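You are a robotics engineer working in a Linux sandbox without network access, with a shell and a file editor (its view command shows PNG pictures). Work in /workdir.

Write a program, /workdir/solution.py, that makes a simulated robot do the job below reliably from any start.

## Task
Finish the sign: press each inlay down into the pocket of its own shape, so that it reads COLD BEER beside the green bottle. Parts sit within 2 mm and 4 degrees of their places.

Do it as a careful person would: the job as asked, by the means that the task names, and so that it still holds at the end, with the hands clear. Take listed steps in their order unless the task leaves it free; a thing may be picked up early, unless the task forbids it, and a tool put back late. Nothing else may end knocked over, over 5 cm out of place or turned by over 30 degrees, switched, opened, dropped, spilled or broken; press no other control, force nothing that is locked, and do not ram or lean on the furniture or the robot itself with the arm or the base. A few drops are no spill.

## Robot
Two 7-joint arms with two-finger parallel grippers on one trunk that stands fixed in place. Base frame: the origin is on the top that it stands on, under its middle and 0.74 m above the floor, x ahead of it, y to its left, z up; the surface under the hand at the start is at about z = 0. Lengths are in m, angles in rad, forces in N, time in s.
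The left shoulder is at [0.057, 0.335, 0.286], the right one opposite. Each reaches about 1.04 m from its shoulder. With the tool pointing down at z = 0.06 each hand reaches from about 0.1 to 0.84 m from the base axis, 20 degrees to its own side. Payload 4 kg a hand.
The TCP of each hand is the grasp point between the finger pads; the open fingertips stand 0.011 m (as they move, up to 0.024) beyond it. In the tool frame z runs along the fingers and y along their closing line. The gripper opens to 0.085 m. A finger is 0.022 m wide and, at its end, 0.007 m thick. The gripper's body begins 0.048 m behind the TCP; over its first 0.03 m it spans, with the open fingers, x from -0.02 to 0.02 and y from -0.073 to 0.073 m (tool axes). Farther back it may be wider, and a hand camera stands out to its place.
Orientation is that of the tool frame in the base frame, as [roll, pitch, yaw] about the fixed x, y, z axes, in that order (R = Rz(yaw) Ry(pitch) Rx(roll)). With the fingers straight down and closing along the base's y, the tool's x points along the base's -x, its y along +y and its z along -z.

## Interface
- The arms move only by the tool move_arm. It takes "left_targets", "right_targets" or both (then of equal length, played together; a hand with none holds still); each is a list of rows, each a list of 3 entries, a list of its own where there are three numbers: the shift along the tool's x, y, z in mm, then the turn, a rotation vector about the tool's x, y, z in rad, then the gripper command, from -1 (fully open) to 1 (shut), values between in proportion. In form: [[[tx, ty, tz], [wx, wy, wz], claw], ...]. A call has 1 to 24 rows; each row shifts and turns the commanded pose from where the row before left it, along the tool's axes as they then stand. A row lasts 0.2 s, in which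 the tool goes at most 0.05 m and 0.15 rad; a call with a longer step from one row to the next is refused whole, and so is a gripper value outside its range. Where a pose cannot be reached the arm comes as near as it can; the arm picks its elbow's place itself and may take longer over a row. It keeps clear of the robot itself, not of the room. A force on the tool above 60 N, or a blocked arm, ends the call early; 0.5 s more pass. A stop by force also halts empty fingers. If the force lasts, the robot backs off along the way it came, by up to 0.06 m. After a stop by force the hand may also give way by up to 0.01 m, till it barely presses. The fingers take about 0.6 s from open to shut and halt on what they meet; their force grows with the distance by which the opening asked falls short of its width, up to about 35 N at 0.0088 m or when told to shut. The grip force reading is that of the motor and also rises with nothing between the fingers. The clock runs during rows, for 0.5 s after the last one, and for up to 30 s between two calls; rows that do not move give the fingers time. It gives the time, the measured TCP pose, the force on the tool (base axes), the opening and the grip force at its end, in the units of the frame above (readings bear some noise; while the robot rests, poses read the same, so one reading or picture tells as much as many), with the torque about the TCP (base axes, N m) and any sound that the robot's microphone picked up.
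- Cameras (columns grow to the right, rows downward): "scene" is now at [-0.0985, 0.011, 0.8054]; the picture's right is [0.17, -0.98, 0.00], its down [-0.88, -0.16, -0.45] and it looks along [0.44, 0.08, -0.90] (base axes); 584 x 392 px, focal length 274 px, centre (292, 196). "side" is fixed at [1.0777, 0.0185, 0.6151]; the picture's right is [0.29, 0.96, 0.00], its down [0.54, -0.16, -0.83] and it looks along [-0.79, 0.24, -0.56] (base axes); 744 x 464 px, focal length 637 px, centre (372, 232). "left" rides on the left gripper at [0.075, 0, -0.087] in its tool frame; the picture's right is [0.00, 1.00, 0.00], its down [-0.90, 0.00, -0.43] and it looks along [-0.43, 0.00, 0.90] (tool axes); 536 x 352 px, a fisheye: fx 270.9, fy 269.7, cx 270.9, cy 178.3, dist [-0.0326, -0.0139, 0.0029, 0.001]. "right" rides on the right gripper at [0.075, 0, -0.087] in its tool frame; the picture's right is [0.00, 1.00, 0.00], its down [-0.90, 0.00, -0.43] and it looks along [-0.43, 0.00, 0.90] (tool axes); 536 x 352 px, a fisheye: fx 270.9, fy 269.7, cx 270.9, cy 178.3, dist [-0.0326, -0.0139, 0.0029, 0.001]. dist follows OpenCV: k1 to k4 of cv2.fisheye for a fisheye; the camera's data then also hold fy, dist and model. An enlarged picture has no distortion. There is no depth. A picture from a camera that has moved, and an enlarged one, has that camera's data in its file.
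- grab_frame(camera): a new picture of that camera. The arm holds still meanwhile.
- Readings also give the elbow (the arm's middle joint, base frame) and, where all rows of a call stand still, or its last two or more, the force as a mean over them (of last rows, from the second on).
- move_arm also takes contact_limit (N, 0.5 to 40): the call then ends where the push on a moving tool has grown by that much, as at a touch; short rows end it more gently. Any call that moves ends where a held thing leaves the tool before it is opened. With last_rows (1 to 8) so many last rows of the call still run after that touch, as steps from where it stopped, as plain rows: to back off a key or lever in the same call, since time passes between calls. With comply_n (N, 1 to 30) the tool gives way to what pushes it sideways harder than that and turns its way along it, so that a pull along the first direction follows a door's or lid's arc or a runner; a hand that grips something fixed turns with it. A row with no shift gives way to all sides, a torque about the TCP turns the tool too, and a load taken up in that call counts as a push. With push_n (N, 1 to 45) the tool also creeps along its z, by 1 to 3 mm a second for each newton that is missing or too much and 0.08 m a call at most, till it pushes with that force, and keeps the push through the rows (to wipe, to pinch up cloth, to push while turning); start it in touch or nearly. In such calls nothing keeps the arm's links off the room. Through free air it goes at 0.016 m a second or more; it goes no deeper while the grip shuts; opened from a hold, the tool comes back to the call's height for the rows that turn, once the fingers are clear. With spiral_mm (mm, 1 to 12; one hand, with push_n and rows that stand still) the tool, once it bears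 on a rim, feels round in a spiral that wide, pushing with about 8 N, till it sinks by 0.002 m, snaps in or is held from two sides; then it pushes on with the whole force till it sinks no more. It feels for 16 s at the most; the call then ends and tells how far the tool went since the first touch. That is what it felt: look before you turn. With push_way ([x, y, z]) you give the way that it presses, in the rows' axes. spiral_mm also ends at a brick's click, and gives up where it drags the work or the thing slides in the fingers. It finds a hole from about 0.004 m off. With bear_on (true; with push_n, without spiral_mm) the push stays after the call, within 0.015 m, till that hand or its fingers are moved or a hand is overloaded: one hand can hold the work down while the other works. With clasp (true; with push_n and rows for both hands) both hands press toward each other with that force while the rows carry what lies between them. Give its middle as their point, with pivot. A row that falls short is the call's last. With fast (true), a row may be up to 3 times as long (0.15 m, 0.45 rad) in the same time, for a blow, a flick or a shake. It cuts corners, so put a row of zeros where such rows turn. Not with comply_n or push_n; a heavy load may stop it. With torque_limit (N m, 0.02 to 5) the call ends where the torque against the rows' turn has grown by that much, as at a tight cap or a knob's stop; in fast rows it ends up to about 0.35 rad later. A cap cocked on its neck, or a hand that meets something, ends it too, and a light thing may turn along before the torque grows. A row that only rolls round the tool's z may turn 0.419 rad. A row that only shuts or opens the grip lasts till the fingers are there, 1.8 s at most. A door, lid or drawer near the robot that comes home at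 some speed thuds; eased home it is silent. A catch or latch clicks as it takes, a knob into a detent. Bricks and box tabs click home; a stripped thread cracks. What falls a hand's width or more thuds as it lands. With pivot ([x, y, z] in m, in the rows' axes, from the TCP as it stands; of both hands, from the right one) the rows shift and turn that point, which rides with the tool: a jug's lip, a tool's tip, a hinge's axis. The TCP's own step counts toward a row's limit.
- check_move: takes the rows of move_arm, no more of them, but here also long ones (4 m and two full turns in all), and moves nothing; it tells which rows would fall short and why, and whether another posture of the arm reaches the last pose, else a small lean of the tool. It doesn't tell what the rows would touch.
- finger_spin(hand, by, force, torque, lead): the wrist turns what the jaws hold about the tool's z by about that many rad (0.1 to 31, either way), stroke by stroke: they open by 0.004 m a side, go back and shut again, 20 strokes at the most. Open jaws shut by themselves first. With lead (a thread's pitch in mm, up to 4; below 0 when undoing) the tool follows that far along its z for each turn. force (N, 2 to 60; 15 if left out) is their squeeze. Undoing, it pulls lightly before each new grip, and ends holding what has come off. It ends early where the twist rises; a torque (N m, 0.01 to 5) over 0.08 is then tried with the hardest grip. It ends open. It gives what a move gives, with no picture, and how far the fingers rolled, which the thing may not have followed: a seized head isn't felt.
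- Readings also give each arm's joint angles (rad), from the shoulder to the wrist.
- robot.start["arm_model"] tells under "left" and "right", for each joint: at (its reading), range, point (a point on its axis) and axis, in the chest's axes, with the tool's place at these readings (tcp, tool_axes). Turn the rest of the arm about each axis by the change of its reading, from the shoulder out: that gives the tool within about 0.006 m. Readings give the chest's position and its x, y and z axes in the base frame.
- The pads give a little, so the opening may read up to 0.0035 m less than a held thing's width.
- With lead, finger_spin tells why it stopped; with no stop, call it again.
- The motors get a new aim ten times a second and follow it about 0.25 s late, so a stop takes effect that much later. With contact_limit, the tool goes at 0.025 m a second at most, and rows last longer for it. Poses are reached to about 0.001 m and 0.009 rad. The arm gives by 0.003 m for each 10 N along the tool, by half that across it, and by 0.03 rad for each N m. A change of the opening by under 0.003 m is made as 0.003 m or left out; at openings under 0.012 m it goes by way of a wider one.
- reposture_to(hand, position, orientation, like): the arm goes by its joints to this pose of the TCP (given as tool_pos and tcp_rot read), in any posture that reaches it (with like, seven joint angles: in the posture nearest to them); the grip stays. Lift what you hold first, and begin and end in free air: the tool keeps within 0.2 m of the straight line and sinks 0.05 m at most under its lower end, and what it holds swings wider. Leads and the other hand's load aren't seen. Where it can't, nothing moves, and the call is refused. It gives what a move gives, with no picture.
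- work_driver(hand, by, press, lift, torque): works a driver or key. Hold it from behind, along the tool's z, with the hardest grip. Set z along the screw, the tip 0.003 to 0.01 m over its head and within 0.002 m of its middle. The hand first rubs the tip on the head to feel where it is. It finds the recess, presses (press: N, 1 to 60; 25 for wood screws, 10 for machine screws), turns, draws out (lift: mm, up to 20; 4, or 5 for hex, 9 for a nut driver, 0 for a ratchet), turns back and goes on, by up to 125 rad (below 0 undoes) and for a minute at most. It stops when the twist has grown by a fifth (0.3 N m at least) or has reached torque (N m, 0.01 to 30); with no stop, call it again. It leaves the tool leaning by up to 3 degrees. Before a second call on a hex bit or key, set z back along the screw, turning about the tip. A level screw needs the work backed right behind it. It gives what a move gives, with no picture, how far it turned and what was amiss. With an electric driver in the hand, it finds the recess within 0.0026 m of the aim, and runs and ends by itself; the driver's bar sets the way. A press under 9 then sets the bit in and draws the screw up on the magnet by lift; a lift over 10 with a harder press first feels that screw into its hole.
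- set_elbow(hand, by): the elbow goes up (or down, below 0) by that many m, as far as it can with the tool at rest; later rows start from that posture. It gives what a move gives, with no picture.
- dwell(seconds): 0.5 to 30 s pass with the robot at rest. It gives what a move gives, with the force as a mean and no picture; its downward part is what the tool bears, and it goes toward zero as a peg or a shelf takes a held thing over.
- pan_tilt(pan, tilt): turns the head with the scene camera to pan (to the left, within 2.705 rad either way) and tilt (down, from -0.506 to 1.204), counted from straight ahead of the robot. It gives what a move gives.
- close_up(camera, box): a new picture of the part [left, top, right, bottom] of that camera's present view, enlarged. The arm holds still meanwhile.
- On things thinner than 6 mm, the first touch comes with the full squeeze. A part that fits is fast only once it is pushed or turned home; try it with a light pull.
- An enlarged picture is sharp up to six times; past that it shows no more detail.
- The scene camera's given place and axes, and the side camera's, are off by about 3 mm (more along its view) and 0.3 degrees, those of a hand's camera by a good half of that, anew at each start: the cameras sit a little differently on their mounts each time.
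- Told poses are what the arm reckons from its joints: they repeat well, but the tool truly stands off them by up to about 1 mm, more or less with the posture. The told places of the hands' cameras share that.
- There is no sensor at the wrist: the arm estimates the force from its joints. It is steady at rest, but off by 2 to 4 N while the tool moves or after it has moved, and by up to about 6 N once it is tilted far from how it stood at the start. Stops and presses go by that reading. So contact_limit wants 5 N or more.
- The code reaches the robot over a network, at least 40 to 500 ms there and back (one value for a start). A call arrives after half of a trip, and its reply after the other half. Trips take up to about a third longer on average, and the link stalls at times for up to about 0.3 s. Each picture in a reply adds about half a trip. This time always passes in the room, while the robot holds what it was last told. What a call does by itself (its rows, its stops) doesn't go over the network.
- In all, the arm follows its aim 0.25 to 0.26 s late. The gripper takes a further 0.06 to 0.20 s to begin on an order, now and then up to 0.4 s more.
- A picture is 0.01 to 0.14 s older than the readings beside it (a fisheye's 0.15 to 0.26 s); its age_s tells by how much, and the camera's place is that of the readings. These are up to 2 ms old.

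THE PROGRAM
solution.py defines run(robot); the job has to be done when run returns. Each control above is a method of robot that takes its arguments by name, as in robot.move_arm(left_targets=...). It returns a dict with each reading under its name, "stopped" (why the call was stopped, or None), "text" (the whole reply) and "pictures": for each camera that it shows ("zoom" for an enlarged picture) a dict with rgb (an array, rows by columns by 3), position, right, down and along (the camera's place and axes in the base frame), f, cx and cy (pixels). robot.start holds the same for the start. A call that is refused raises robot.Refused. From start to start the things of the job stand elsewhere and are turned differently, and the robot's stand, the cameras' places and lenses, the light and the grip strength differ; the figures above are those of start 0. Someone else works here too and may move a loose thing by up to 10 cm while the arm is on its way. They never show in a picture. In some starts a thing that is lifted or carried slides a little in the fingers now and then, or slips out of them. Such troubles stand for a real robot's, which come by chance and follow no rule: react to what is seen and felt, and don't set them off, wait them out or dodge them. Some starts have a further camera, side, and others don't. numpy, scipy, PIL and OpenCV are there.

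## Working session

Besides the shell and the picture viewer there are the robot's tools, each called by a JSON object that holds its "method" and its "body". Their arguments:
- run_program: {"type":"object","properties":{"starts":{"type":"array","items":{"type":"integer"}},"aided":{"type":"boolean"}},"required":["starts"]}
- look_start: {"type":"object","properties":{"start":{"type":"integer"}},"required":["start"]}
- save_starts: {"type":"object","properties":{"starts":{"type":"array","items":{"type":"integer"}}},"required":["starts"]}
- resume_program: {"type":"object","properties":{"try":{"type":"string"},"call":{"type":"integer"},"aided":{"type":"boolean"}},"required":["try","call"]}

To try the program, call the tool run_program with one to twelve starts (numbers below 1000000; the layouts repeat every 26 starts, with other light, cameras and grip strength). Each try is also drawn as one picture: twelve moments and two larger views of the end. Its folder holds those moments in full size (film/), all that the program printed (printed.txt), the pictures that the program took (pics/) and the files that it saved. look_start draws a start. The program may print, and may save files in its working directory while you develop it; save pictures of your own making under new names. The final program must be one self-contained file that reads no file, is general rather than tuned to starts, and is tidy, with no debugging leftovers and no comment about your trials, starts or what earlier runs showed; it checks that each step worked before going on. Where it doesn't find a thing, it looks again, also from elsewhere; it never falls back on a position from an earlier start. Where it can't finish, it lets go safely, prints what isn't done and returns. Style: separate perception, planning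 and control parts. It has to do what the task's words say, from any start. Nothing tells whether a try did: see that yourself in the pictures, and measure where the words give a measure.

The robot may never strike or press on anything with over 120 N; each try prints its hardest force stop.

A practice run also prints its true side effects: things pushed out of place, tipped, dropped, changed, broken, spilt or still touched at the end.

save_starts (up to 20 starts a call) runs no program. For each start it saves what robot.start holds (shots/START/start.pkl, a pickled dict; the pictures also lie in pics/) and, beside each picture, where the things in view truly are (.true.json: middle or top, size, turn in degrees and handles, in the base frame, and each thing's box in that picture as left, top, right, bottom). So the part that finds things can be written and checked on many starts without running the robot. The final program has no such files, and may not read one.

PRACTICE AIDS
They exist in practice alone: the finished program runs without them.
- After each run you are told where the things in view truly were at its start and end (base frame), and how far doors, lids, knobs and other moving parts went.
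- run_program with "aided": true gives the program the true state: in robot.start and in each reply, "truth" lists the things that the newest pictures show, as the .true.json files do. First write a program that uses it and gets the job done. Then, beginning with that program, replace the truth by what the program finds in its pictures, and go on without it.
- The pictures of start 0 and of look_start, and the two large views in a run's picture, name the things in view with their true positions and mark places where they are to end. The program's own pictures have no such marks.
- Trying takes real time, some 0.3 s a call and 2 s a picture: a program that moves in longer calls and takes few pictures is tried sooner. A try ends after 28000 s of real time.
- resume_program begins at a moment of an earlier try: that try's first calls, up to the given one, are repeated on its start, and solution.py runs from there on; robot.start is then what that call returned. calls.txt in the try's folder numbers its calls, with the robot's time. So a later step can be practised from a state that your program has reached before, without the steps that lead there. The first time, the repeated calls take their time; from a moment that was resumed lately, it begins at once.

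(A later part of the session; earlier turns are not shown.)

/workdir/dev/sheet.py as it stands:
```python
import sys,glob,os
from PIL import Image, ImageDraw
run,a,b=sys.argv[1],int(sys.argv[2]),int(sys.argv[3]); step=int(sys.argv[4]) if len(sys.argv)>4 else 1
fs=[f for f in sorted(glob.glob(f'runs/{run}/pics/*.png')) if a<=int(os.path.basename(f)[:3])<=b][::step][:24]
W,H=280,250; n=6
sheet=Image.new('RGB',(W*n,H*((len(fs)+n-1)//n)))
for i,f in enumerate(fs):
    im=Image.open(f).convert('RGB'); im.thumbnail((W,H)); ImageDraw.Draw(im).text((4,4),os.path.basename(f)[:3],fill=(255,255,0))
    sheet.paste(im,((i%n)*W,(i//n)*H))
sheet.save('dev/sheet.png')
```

```bash
cd /workdir && grep -c "did not get down" runs/*/printed.txt | grep -v ":0"; for s in 248 252; do awk '{printf "%s:%s:%s ",$1,$2,substr($4,1,2)}' runs/047_start$s/calls.txt | cut -c1-1500; echo; done; python3 dev/sheet.py 047_start248 20 140; cp dev/sheet.png dev/sheetA.png;  python3 dev/sheet.py 047_start252 20 140
```

```text
runs/012_start9/printed.txt:1
runs/047_start248/printed.txt:1
runs/047_start252/printed.txt:1
1:3.1:mo 2:7.4:mo 3:8.8:pa 4:9.1:gr 5:19.7:mo 6:20.0:cl 7:28.9:mo 8:30.1:mo 9:30.4:cl 10:39.0:mo 11:44.2:mo 12:44.6:cl 13:53.4:mo 14:54.6:mo 15:55.0:cl 16:63.0:mo 17:63.3:cl 18:72.7:ch 19:78.3:mo 20:80.6:mo 21:80.9:cl 22:82.8:mo 23:84.3:mo 24:86.3:mo 25:87.8:mo 26:90.5:mo 27:90.9:cl 28:94.0:mo 29:94.3:cl 30:96.0:mo 31:97.4:mo 32:98.8:mo 33:100.3:mo 34:101.7:mo 35:103.8:mo 36:105.8:mo 37:107.2:mo 38:109.3:mo 39:109.6:cl 40:110.6:ch 41:115.2:mo 42:115.6:cl 43:117.3:mo 44:118.7:mo 45:120.5:mo 46:126.2:mo 47:127.4:mo 48:127.8:cl 49:132.1:ch 50:137.7:mo 51:141.8:mo 52:142.1:cl 53:143.7:mo 54:145.2:mo 55:147.1:mo 56:148.6:mo 57:154.2:mo 58:157.0:mo 59:157.3:cl 60:160.5:mo 61:160.9:cl 62:162.5:mo 63:163.9:mo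 64:166.5:mo 65:168.5:mo 66:169.9:mo 67:171.9:mo 68:172.3:cl 69:173.2:ch 70:176.2:mo 71:176.6:cl 72:178.3:mo 73:179.8:mo 74:181.4:mo 75:182.9:mo 76:186.5:mo 77:186.8:cl 78:189.8:mo 79:190.2:cl 80:192.9:mo 81:194.3:mo 82:195.7:mo 83:197.2:mo 84:198.6:mo 85:201.0:mo 86:203.0:mo 87:204.4:mo 88:206.4:mo 89:206.7:cl 90:207.6:ch 91:213.2:mo 92:216.2:mo 93:216.5:cl 94:218.4:mo 95:219.9:mo 96:222.0:mo 97:223.5:mo 98:226.8:mo 99:227.1:cl 100:229.9:mo 101:230.3:cl 102:231.9:mo 103:233.4:mo 104:234.8:mo 105:236.2:mo 106:237.7:mo 107:240.0:mo 108:241.9:mo 109:243.3:mo 110:245.4:mo 111:245.7:cl 112:246.4:ch 113:249.9:mo 114:250.3:cl 115:251.9:mo 116:253.4:mo 117:255.6:mo 118:257.1:mo 119:259.9:mo 120:260.2:cl 121:263.5:mo 122:263.9:cl 123:265.5:mo 124:266.9:mo 125:268.4:mo 126:270.6:mo 127:27

1:2.6:mo 2:6.4:mo 3:7.5:pa 4:7.7:gr 5:17.6:mo 6:17.7:cl 7:25.7:mo 8:26.7:mo 9:26.8:cl 10:34.4:mo 11:39.2:mo 12:39.3:cl 13:47.6:mo 14:48.5:mo 15:48.6:cl 16:55.9:mo 17:56.0:cl 18:64.9:ch 19:70.4:mo 20:71.4:mo 21:71.5:cl 22:73.2:mo 23:74.4:mo 24:75.6:mo 25:76.8:mo 26:80.0:mo 27:80.0:cl 28:83.1:mo 29:83.2:cl 30:84.5:mo 31:85.7:mo 32:86.8:mo 33:88.0:mo 34:89.2:mo 35:91.5:mo 36:93.6:mo 37:94.8:mo 38:96.6:mo 39:96.7:cl 40:97.5:ch 41:102.9:mo 42:104.2:mo 43:104.3:cl 44:105.8:mo 45:107.1:mo 46:108.9:mo 47:110.1:mo 48:114.1:mo 49:114.2:cl 50:118.0:mo 51:118.1:cl 52:119.4:mo 53:120.6:mo 54:121.8:mo 55:123.0:mo 56:124.1:mo 57:126.4:mo 58:128.2:mo 59:129.4:mo 60:131.2:mo 61:131.2:cl 62:131.9:ch 63:134.7:mo 64:134.8:cl 65:136.2:mo 66:137.9:mo 67:139.4:mo 68:144.4:mo 69:144.5:cl 70:149.3:ch 71:154.2:mo 72:154.3:cl 73:155.7:mo 74:156.9:mo 75:158.8:mo 76:159.9:mo 77:162.6:mo 78:162.6:cl 79:165.2:mo 80:165.3:cl 81:166.6:mo 82:167.7:mo 83:168.9:mo 84:170.1:mo 85:171.2:mo 86:173.2:mo 87:174.9:mo 88:176.1:mo 89:177.8:mo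 90:177.9:cl 91:178.2:ch 92:181.0:mo 93:181.1:cl 94:182.4:mo 95:183.6:mo 96:185.3:mo 97:186.5:mo 98:189.3:mo 99:189.3:cl 100:191.9:mo 101:191.9:cl 102:193.2:mo 103:194.4:mo 104:195.6:mo 105:196.7:mo 106:197.9:mo 107:199.8:mo 108:201.3:mo 109:202.5:mo 110:204.3:mo 111:204.4:cl 112:204.8:ch 113:208.1:mo 114:208.3:cl 115:209.8:mo 116:211.1:mo 117:212.4:mo 118:213.6:mo 119:216.4:mo 120:216.5:cl 121:219.0:mo 122:219.1:cl 123:221.3:mo 124:223.5:mo 125:225.1:mo 126:226.2:mo 127:228.1:mo 1
```

View /workdir/dev/sheetA.png

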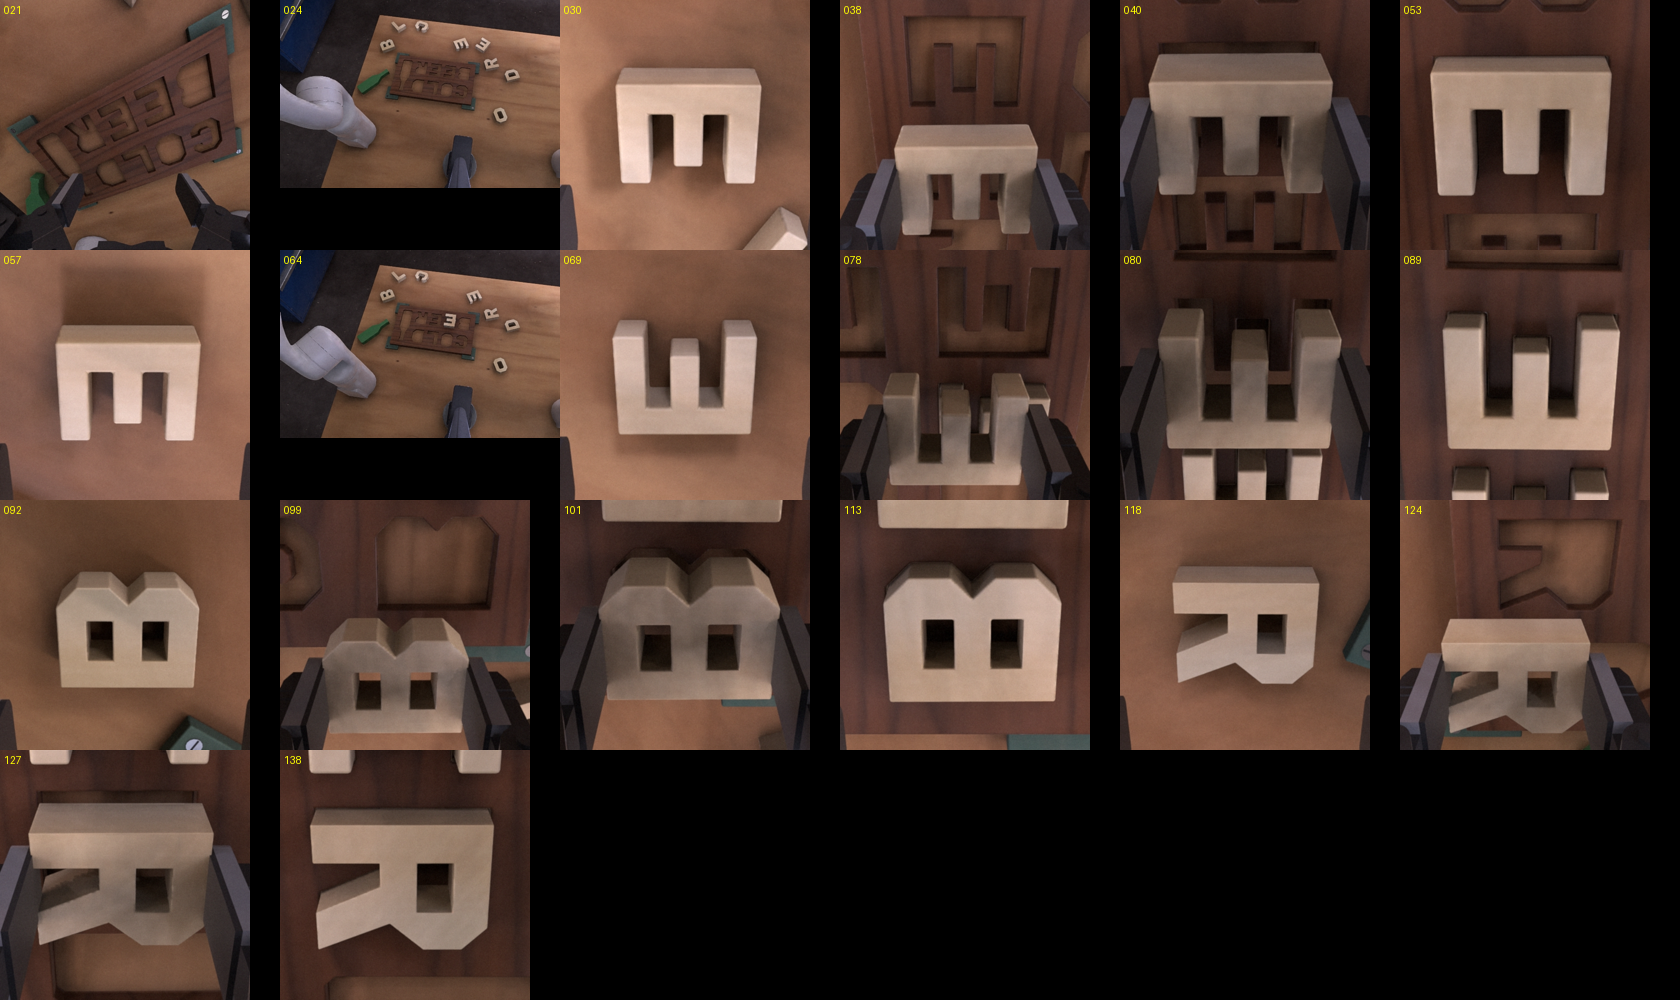

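View /workdir/dev/sheet.png

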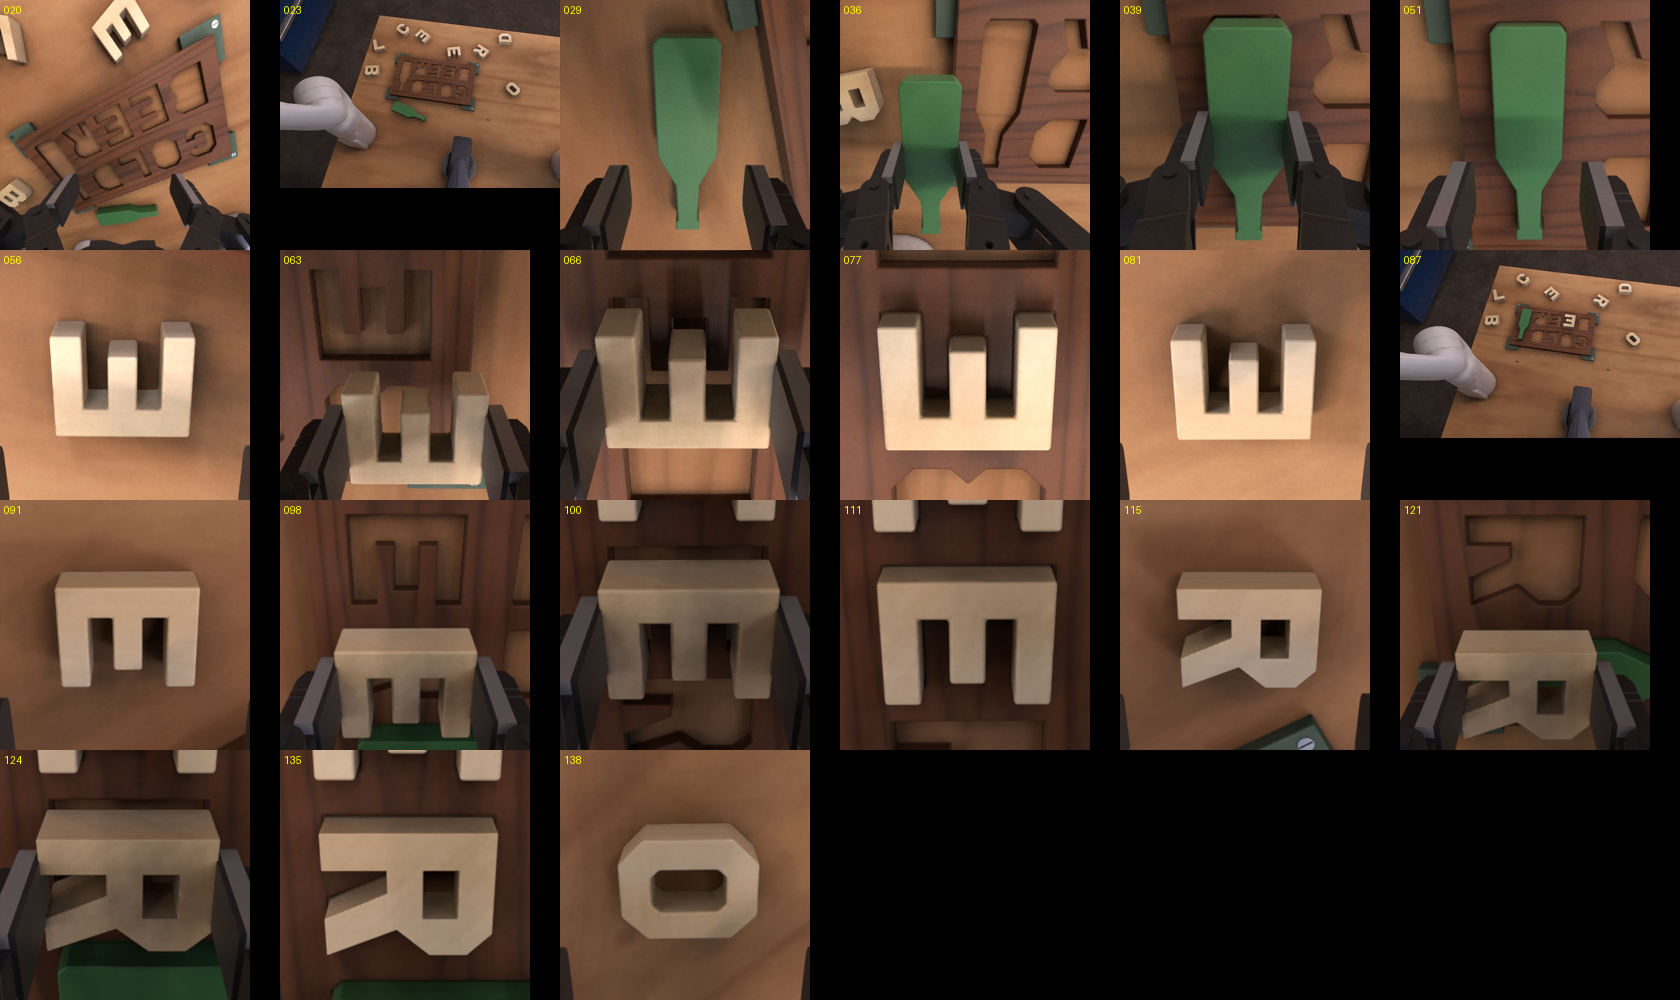

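{"method": "run_program", "body": {"starts": [256,257,258,259,260,261,262,263,264,265,266,267]}}

```text
start 256: the program ran to its end; ended at 428 s after 231 calls; force stops 0; side effects: none; picture: runs/048_start256/film.png
truly, at the start (base frame, m): letter-c inlay middle [0.35, 0.172, 0.009], turned -178.0 degrees; letter-o inlay middle [0.095, -0.028, 0.009], turned -34.0 degrees; letter-l inlay middle [0.421, 0.345, 0.009], turned 146.0 degrees; letter-d inlay middle [0.412, -0.07, 0.009], turned -11.0 degrees; letter-b inlay middle [0.306, 0.324, 0.009], turned -27.0 degrees; letter-e inlay middle [0.397, 0.067, 0.009], turned -65.0 degrees; letter-e inlay middle [0.425, 0.179, 0.009], turned -101.0 degrees; letter-r inlay middle [0.307, -0.08, 0.009], turned -133.0 degrees; bottle-shaped inlay middle [0.06, 0.21, 0.009], turned 80.0 degrees; sign board middle [0.235, 0.13, 0.009], turned 90.0 degrees
truly, at the end (base frame, m): letter-c inlay middle [0.199, 0.026, 0.021], turned 90.0 degrees; letter-o inlay middle [0.2, 0.078, 0.021], turned -90.0 degrees; letter-l inlay middle [0.199, 0.13, 0.021], turned 90.0 degrees; letter-d inlay middle [0.2, 0.182, 0.021], turned 90.0 degrees; letter-b inlay middle [0.271, 0.026, 0.021], turned 90.0 degrees; letter-e inlay middle [0.271, 0.13, 0.021], turned 90.0 degrees; letter-e inlay middle [0.271, 0.078, 0.021], turned 90.0 degrees; letter-r inlay middle [0.271, 0.182, 0.021], turned 90.0 degrees; bottle-shaped inlay middle [0.235, 0.236, 0.021], turned 90.0 degrees; handle hoop middle [0.135, -0.448, 0.041], turned 0.0 degrees
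the right arm did not arrive (it fell short)
All inlays are in their pockets.

start 257: the program ran to its end; ended at 364 s after 203 calls; force stops 0; side effects: none; picture: runs/048_start257/film.png
truly, at the start (base frame, m): letter-c inlay middle [0.5, 0.21, 0.009], turned 103.0 degrees; letter-o inlay middle [0.16, -0.166, 0.009], turned -92.0 degrees; letter-l inlay middle [0.46, 0.3, 0.009], turned -49.0 degrees; letter-d inlay middle [0.402, -0.171, 0.009], turned -66.0 degrees; letter-b inlay middle [0.353, 0.323, 0.009], turned -152.0 degrees; letter-e inlay middle [0.44, 0.04, 0.009], turned 52.0 degrees; letter-e inlay middle [0.431, 0.139, 0.009], turned -179.0 degrees; letter-r inlay middle [0.154, -0.027, 0.009], turned -180.0 degrees; bottle-shaped inlay middle [0.214, 0.318, 0.009], turned 91.0 degrees; sign board middle [0.285, 0.13, 0.009], turned 90.0 degrees
truly, at the end (base frame, m): letter-c inlay middle [0.249, 0.026, 0.021], turned 90.0 degrees; letter-o inlay middle [0.249, 0.079, 0.021], turned 90.0 degrees; letter-l inlay middle [0.249, 0.13, 0.021], turned 90.0 degrees; letter-d inlay middle [0.249, 0.182, 0.021], turned 90.0 degrees; letter-b inlay middle [0.321, 0.026, 0.021], turned 90.0 degrees; letter-e inlay middle [0.321, 0.078, 0.021], turned 90.0 degrees; letter-e inlay middle [0.321, 0.13, 0.021], turned 90.0 degrees; letter-r inlay middle [0.321, 0.183, 0.021], turned 90.0 degrees; bottle-shaped inlay middle [0.285, 0.236, 0.021], turned 90.0 degrees; handle hoop middle [0.185, -0.448, 0.041], turned 0.0 degrees
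All inlays are in their pockets.

start 258: the program ran to its end; ended at 374 s after 199 calls; force stops 0; side effects: none; picture: runs/048_start258/film.png
truly, at the start (base frame, m): letter-c inlay middle [0.488, 0.22, 0.009], turned -78.0 degrees; letter-o inlay middle [0.217, -0.164, 0.009], turned -127.0 degrees; letter-l inlay middle [0.411, 0.346, 0.009], turned -2.0 degrees; letter-d inlay middle [0.455, -0.169, 0.009], turned 43.0 degrees; letter-b inlay middle [0.347, 0.335, 0.009], turned -158.0 degrees; letter-e inlay middle [0.412, 0.022, 0.009], turned -125.0 degrees; letter-e inlay middle [0.479, 0.116, 0.009], turned 108.0 degrees; letter-r inlay middle [0.427, -0.079, 0.009], turned 45.0 degrees; bottle-shaped inlay middle [0.219, 0.316, 0.009], turned -91.0 degrees; sign board middle [0.285, 0.13, 0.009], turned 90.0 degrees
truly, at the end (base frame, m): letter-c inlay middle [0.249, 0.026, 0.021], turned 90.0 degrees; letter-o inlay middle [0.249, 0.077, 0.021], turned -90.0 degrees; letter-l inlay middle [0.25, 0.13, 0.021], turned 90.0 degrees; letter-d inlay middle [0.25, 0.182, 0.021], turned 90.0 degrees; letter-b inlay middle [0.322, 0.025, 0.021], turned 90.0 degrees; letter-e inlay middle [0.322, 0.078, 0.021], turned 90.0 degrees; letter-e inlay middle [0.322, 0.13, 0.021], turned 90.0 degrees; letter-r inlay middle [0.321, 0.182, 0.021], turned 90.0 degrees; bottle-shaped inlay middle [0.285, 0.236, 0.021], turned 90.0 degrees; handle hoop middle [0.185, -0.448, 0.041], turned 0.0 degrees
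All inlays are in their pockets.

start 259: the program ran to its end; ended at 390 s after 213 calls; force stops 0; side effects: none; picture: runs/048_start259/film.png
truly, at the start (base frame, m): letter-c inlay middle [0.462, 0.19, 0.009], turned 74.0 degrees; letter-o inlay middle [0.106, 0.12, 0.009], turned 18.0 degrees; letter-l inlay middle [0.422, 0.366, 0.009], turned 146.0 degrees; letter-d inlay middle [0.453, -0.106, 0.009], turned 51.0 degrees; letter-b inlay middle [0.445, 0.267, 0.009], turned -8.0 degrees; letter-e inlay middle [0.475, 0.045, 0.009], turned 116.0 degrees; letter-e inlay middle [0.45, 0.119, 0.009], turned 170.0 degrees; letter-r inlay middle [0.331, -0.087, 0.009], turned -75.0 degrees; bottle-shaped inlay middle [0.262, 0.307, 0.009], turned -93.0 degrees; sign board middle [0.285, 0.13, 0.009], turned 90.0 degrees
truly, at the end (base frame, m): letter-c inlay middle [0.25, 0.026, 0.021], turned 90.0 degrees; letter-o inlay middle [0.25, 0.078, 0.021], turned 90.0 degrees; letter-l inlay middle [0.25, 0.13, 0.021], turned 90.0 degrees; letter-d inlay middle [0.25, 0.182, 0.021], turned 90.0 degrees; letter-b inlay middle [0.321, 0.027, 0.021], turned 90.0 degrees; letter-e inlay middle [0.321, 0.13, 0.021], turned 90.0 degrees; letter-e inlay middle [0.322, 0.078, 0.021], turned 90.0 degrees; letter-r inlay middle [0.322, 0.183, 0.021], turned 90.0 degrees; bottle-shaped inlay middle [0.285, 0.237, 0.021], turned 90.0 degrees; handle hoop middle [0.185, -0.448, 0.041], turned 0.0 degrees
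All inlays are in their pockets.

start 260: the program ran to its end; ended at 403 s after 215 calls; force stops 0; side effects: none; picture: runs/048_start260/film.png
truly, at the start (base frame, m): letter-c inlay middle [0.441, 0.232, 0.009], turned 100.0 degrees; letter-o inlay middle [0.13, -0.121, 0.009], turned -149.0 degrees; letter-l inlay middle [0.52, 0.311, 0.009], turned 1.0 degrees; letter-d inlay middle [0.471, -0.124, 0.009], turned -55.0 degrees; letter-b inlay middle [0.443, 0.314, 0.009], turned -107.0 degrees; letter-e inlay middle [0.451, 0.065, 0.009], turned -164.0 degrees; letter-e inlay middle [0.434, 0.15, 0.009], turned 101.0 degrees; letter-r inlay middle [0.319, -0.094, 0.009], turned -93.0 degrees; bottle-shaped inlay middle [0.259, 0.317, 0.009], turned -91.0 degrees; sign board middle [0.285, 0.13, 0.009], turned 90.0 degrees
truly, at the end (base frame, m): letter-c inlay middle [0.249, 0.027, 0.021], turned 90.0 degrees; letter-o inlay middle [0.249, 0.078, 0.021], turned -90.0 degrees; letter-l inlay middle [0.249, 0.13, 0.021], turned 90.0 degrees; letter-d inlay middle [0.25, 0.182, 0.021], turned 90.0 degrees; letter-b inlay middle [0.321, 0.026, 0.021], turned 90.0 degrees; letter-e inlay middle [0.321, 0.13, 0.021], turned 90.0 degrees; letter-e inlay middle [0.321, 0.078, 0.021], turned 90.0 degrees; letter-r inlay middle [0.321, 0.182, 0.021], turned 90.0 degrees; bottle-shaped inlay middle [0.285, 0.236, 0.021], turned 90.0 degrees; handle hoop middle [0.185, -0.448, 0.041], turned 0.0 degrees
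the fingers did not get down beside the E
All inlays are in their pockets.

start 261: the program ran to its end; ended at 376 s after 200 calls; force stops 0; side effects: none; picture: runs/048_start261/film.png
truly, at the start (base frame, m): letter-c inlay middle [0.455, 0.226, 0.009], turned 136.0 degrees; letter-o inlay middle [0.131, -0.109, 0.009], turned 78.0 degrees; letter-l inlay middle [0.388, 0.31, 0.009], turned 97.0 degrees; letter-d inlay middle [0.412, -0.048, 0.009], turned -128.0 degrees; letter-b inlay middle [0.271, 0.353, 0.009], turned -30.0 degrees; letter-e inlay middle [0.487, -0.019, 0.009], turned 161.0 degrees; letter-e inlay middle [0.433, 0.131, 0.009], turned -161.0 degrees; letter-r inlay middle [0.393, -0.199, 0.009], turned 12.0 degrees; bottle-shaped inlay middle [0.117, 0.216, 0.009], turned 52.0 degrees; sign board middle [0.285, 0.13, 0.009], turned 90.0 degrees
truly, at the end (base frame, m): letter-c inlay middle [0.249, 0.025, 0.021], turned 90.0 degrees; letter-o inlay middle [0.249, 0.077, 0.021], turned 90.0 degrees; letter-l inlay middle [0.249, 0.129, 0.021], turned 90.0 degrees; letter-d inlay middle [0.249, 0.182, 0.021], turned 90.0 degrees; letter-b inlay middle [0.32, 0.025, 0.021], turned 90.0 degrees; letter-e inlay middle [0.321, 0.077, 0.021], turned 90.0 degrees; letter-e inlay middle [0.321, 0.129, 0.021], turned 90.0 degrees; letter-r inlay middle [0.321, 0.182, 0.021], turned 90.0 degrees; bottle-shaped inlay middle [0.285, 0.236, 0.021], turned 90.0 degrees; handle hoop middle [0.185, -0.448, 0.041], turned 0.0 degrees
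All inlays are in their pockets.

start 262: the program ran to its end; ended at 384 s after 235 calls; force stops 0; side effects: none; picture: runs/048_start262/film.png
truly, at the start (base frame, m): letter-c inlay middle [0.443, 0.191, 0.009], turned -107.0 degrees; letter-o inlay middle [0.262, -0.132, 0.009], turned 15.0 degrees; letter-l inlay middle [0.466, 0.3, 0.009], turned -110.0 degrees; letter-d inlay middle [0.427, 0.033, 0.009], turned -167.0 degrees; letter-b inlay middle [0.337, 0.327, 0.009], turned 160.0 degrees; letter-e inlay middle [0.504, 0.056, 0.009], turned 11.0 degrees; letter-e inlay middle [0.424, 0.116, 0.009], turned 117.0 degrees; letter-r inlay middle [0.425, -0.06, 0.009], turned -59.0 degrees; bottle-shaped inlay middle [0.156, 0.283, 0.009], turned 164.0 degrees; sign board middle [0.285, 0.13, 0.009], turned 90.0 degrees
truly, at the end (base frame, m): letter-c inlay middle [0.249, 0.026, 0.021], turned 90.0 degrees; letter-o inlay middle [0.249, 0.078, 0.021], turned 90.0 degrees; letter-l inlay middle [0.249, 0.13, 0.021], turned 90.0 degrees; letter-d inlay middle [0.249, 0.182, 0.021], turned 90.0 degrees; letter-b inlay middle [0.321, 0.025, 0.021], turned 90.0 degrees; letter-e inlay middle [0.321, 0.078, 0.021], turned 90.0 degrees; letter-e inlay middle [0.321, 0.13, 0.021], turned 90.0 degrees; letter-r inlay middle [0.321, 0.182, 0.021], turned 90.0 degrees; bottle-shaped inlay middle [0.285, 0.236, 0.021], turned 90.0 degrees; handle hoop middle [0.185, -0.448, 0.041], turned 0.0 degrees
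the left arm did not arrive (stopped in row 1 (left hand): the held thing left the tool; the commanded pose is now the measured one)
All inlays are in their pockets.

start 263: the program ran to its end; ended at 347 s after 213 calls; force stops 0; side effects: none; picture: runs/048_start263/film.png
truly, at the start (base frame, m): letter-c inlay middle [0.5, 0.126, 0.009], turned -158.0 degrees; letter-o inlay middle [0.149, 0.011, 0.009], turned -99.0 degrees; letter-l inlay middle [0.426, 0.295, 0.009], turned 15.0 degrees; letter-d inlay middle [0.464, -0.138, 0.009], turned -6.0 degrees; letter-b inlay middle [0.355, 0.324, 0.009], turned -120.0 degrees; letter-e inlay middle [0.44, -0.03, 0.009], turned -55.0 degrees; letter-e inlay middle [0.422, 0.111, 0.009], turned -156.0 degrees; letter-r inlay middle [0.357, -0.149, 0.009], turned -161.0 degrees; bottle-shaped inlay middle [0.06, 0.212, 0.009], turned -122.0 degrees; sign board middle [0.285, 0.13, 0.009], turned 90.0 degrees
truly, at the end (base frame, m): letter-c inlay middle [0.249, 0.026, 0.021], turned 90.0 degrees; letter-o inlay middle [0.249, 0.078, 0.021], turned -90.0 degrees; letter-l inlay middle [0.249, 0.13, 0.021], turned 90.0 degrees; letter-d inlay middle [0.25, 0.182, 0.021], turned 90.0 degrees; letter-b inlay middle [0.321, 0.026, 0.021], turned 89.0 degrees; letter-e inlay middle [0.321, 0.078, 0.021], turned 90.0 degrees; letter-e inlay middle [0.321, 0.13, 0.021], turned 90.0 degrees; letter-r inlay middle [0.321, 0.182, 0.021], turned 90.0 degrees; bottle-shaped inlay middle [0.285, 0.236, 0.021], turned 90.0 degrees; handle hoop middle [0.185, -0.448, 0.041], turned 0.0 degrees
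All inlays are in their pockets.

start 264: the program ran to its end; ended at 360 s after 209 calls; force stops 0; side effects: none; picture: runs/048_start264/film.png
truly, at the start (base frame, m): letter-c inlay middle [0.515, 0.211, 0.009], turned -28.0 degrees; letter-o inlay middle [0.153, -0.047, 0.009], turned -78.0 degrees; letter-l inlay middle [0.473, 0.335, 0.009], turned 153.0 degrees; letter-d inlay middle [0.384, -0.172, 0.009], turned -41.0 degrees; letter-b inlay middle [0.377, 0.346, 0.009], turned 91.0 degrees; letter-e inlay middle [0.421, 0.038, 0.009], turned 109.0 degrees; letter-e inlay middle [0.407, 0.16, 0.009], turned 13.0 degrees; letter-r inlay middle [0.338, -0.072, 0.009], turned 29.0 degrees; bottle-shaped inlay middle [0.249, 0.343, 0.009], turned -43.0 degrees; sign board middle [0.285, 0.13, 0.009], turned 90.0 degrees
truly, at the end (base frame, m): letter-c inlay middle [0.25, 0.026, 0.021], turned 90.0 degrees; letter-o inlay middle [0.25, 0.079, 0.021], turned -89.0 degrees; letter-l inlay middle [0.25, 0.13, 0.021], turned 90.0 degrees; letter-d inlay middle [0.25, 0.183, 0.021], turned 90.0 degrees; letter-b inlay middle [0.322, 0.026, 0.021], turned 90.0 degrees; letter-e inlay middle [0.322, 0.078, 0.021], turned 90.0 degrees; letter-e inlay middle [0.322, 0.13, 0.021], turned 90.0 degrees; letter-r inlay middle [0.321, 0.183, 0.021], turned 90.0 degrees; bottle-shaped inlay middle [0.285, 0.237, 0.021], turned 90.0 degrees; handle hoop middle [0.185, -0.448, 0.041], turned 0.0 degrees
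All inlays are in their pockets.

start 265: the program ran to its end; ended at 358 s after 200 calls; force stops 0; side effects: none; picture: runs/048_start265/film.png
truly, at the start (base frame, m): letter-c inlay middle [0.502, 0.231, 0.009], turned -65.0 degrees; letter-o inlay middle [0.207, -0.138, 0.009], turned -15.0 degrees; letter-l inlay middle [0.498, 0.318, 0.009], turned 41.0 degrees; letter-d inlay middle [0.424, -0.032, 0.009], turned 35.0 degrees; letter-b inlay middle [0.412, 0.276, 0.009], turned -158.0 degrees; letter-e inlay middle [0.415, 0.119, 0.009], turned 132.0 degrees; letter-e inlay middle [0.43, 0.196, 0.009], turned -31.0 degrees; letter-r inlay middle [0.336, -0.062, 0.009], turned -159.0 degrees; bottle-shaped inlay middle [0.115, 0.213, 0.009], turned -108.0 degrees; sign board middle [0.285, 0.13, 0.009], turned 90.0 degrees
truly, at the end (base frame, m): letter-c inlay middle [0.249, 0.026, 0.021], turned 90.0 degrees; letter-o inlay middle [0.249, 0.078, 0.021], turned -90.0 degrees; letter-l inlay middle [0.249, 0.13, 0.021], turned 90.0 degrees; letter-d inlay middle [0.249, 0.182, 0.021], turned 90.0 degrees; letter-b inlay middle [0.321, 0.026, 0.021], turned 90.0 degrees; letter-e inlay middle [0.321, 0.078, 0.021], turned 90.0 degrees; letter-e inlay middle [0.321, 0.13, 0.021], turned 90.0 degrees; letter-r inlay middle [0.321, 0.182, 0.021], turned 90.0 degrees; bottle-shaped inlay middle [0.285, 0.236, 0.021], turned 90.0 degrees; handle hoop middle [0.185, -0.448, 0.041], turned 0.0 degrees
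All inlays are in their pockets.

start 266: the program ran to its end; ended at 352 s after 210 calls; force stops 0; side effects: none; picture: runs/048_start266/film.png
truly, at the start (base frame, m): letter-c inlay middle [0.472, 0.215, 0.009], turned -58.0 degrees; letter-o inlay middle [0.113, -0.041, 0.009], turned 38.0 degrees; letter-l inlay middle [0.477, 0.324, 0.009], turned -123.0 degrees; letter-d inlay middle [0.45, -0.037, 0.009], turned -58.0 degrees; letter-b inlay middle [0.37, 0.342, 0.009], turned 46.0 degrees; letter-e inlay middle [0.419, 0.041, 0.009], turned -170.0 degrees; letter-e inlay middle [0.452, 0.112, 0.009], turned 104.0 degrees; letter-r inlay middle [0.26, -0.058, 0.009], turned 89.0 degrees; bottle-shaped inlay middle [0.191, 0.349, 0.009], turned 85.0 degrees; sign board middle [0.285, 0.13, 0.009], turned 90.0 degrees
truly, at the end (base frame, m): letter-c inlay middle [0.249, 0.025, 0.021], turned 90.0 degrees; letter-o inlay middle [0.25, 0.077, 0.021], turned 89.0 degrees; letter-l inlay middle [0.25, 0.13, 0.021], turned 90.0 degrees; letter-d inlay middle [0.25, 0.182, 0.021], turned 90.0 degrees; letter-b inlay middle [0.322, 0.026, 0.021], turned 90.0 degrees; letter-e inlay middle [0.321, 0.077, 0.021], turned 90.0 degrees; letter-e inlay middle [0.322, 0.129, 0.021], turned 90.0 degrees; letter-r inlay middle [0.321, 0.182, 0.021], turned 90.0 degrees; bottle-shaped inlay middle [0.285, 0.236, 0.021], turned 90.0 degrees; handle hoop middle [0.185, -0.448, 0.041], turned 0.0 degrees
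All inlays are in their pockets.

start 267: the program ran to its end; ended at 360 s after 198 calls; force stops 0; side effects: none; picture: runs/048_start267/film.png
truly, at the start (base frame, m): letter-c inlay middle [0.41, 0.154, 0.009], turned 104.0 degrees; letter-o inlay middle [0.122, 0.06, 0.009], turned -83.0 degrees; letter-l inlay middle [0.449, 0.269, 0.009], turned 137.0 degrees; letter-d inlay middle [0.338, -0.143, 0.009], turned 166.0 degrees; letter-b inlay middle [0.37, 0.347, 0.009], turned -124.0 degrees; letter-e inlay middle [0.302, -0.065, 0.009], turned -176.0 degrees; letter-e inlay middle [0.484, 0.18, 0.009], turned 136.0 degrees; letter-r inlay middle [0.175, -0.156, 0.009], turned 74.0 degrees; bottle-shaped inlay middle [0.236, 0.326, 0.009], turned 105.0 degrees; sign board middle [0.285, 0.13, 0.009], turned 90.0 degrees
truly, at the end (base frame, m): letter-c inlay middle [0.248, 0.026, 0.021], turned 90.0 degrees; letter-o inlay middle [0.248, 0.078, 0.021], turned -91.0 degrees; letter-l inlay middle [0.248, 0.13, 0.021], turned 90.0 degrees; letter-d inlay middle [0.249, 0.182, 0.021], turned 90.0 degrees; letter-b inlay middle [0.321, 0.025, 0.021], turned 90.0 degrees; letter-e inlay middle [0.32, 0.129, 0.021], turned 90.0 degrees; letter-e inlay middle [0.321, 0.078, 0.021], turned 90.0 degrees; letter-r inlay middle [0.321, 0.182, 0.021], turned 90.0 degrees; bottle-shaped inlay middle [0.285, 0.236, 0.021], turned 90.0 degrees; handle hoop middle [0.185, -0.448, 0.041], turned 0.0 degrees
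All inlays are in their pockets.
```

```bash
cd /workdir && cmp solution.py dev/final_v4.py && echo same && python3 -m py_compile solution.py && echo compiles && wc -l solution.py && grep -nE "open\(|pickle|imwrite|\.save\(|truth|np\.load|json" solution.py || echo "no file access / truth use"
```

```text
same
compiles
1326 solution.py
no file access / truth use
```

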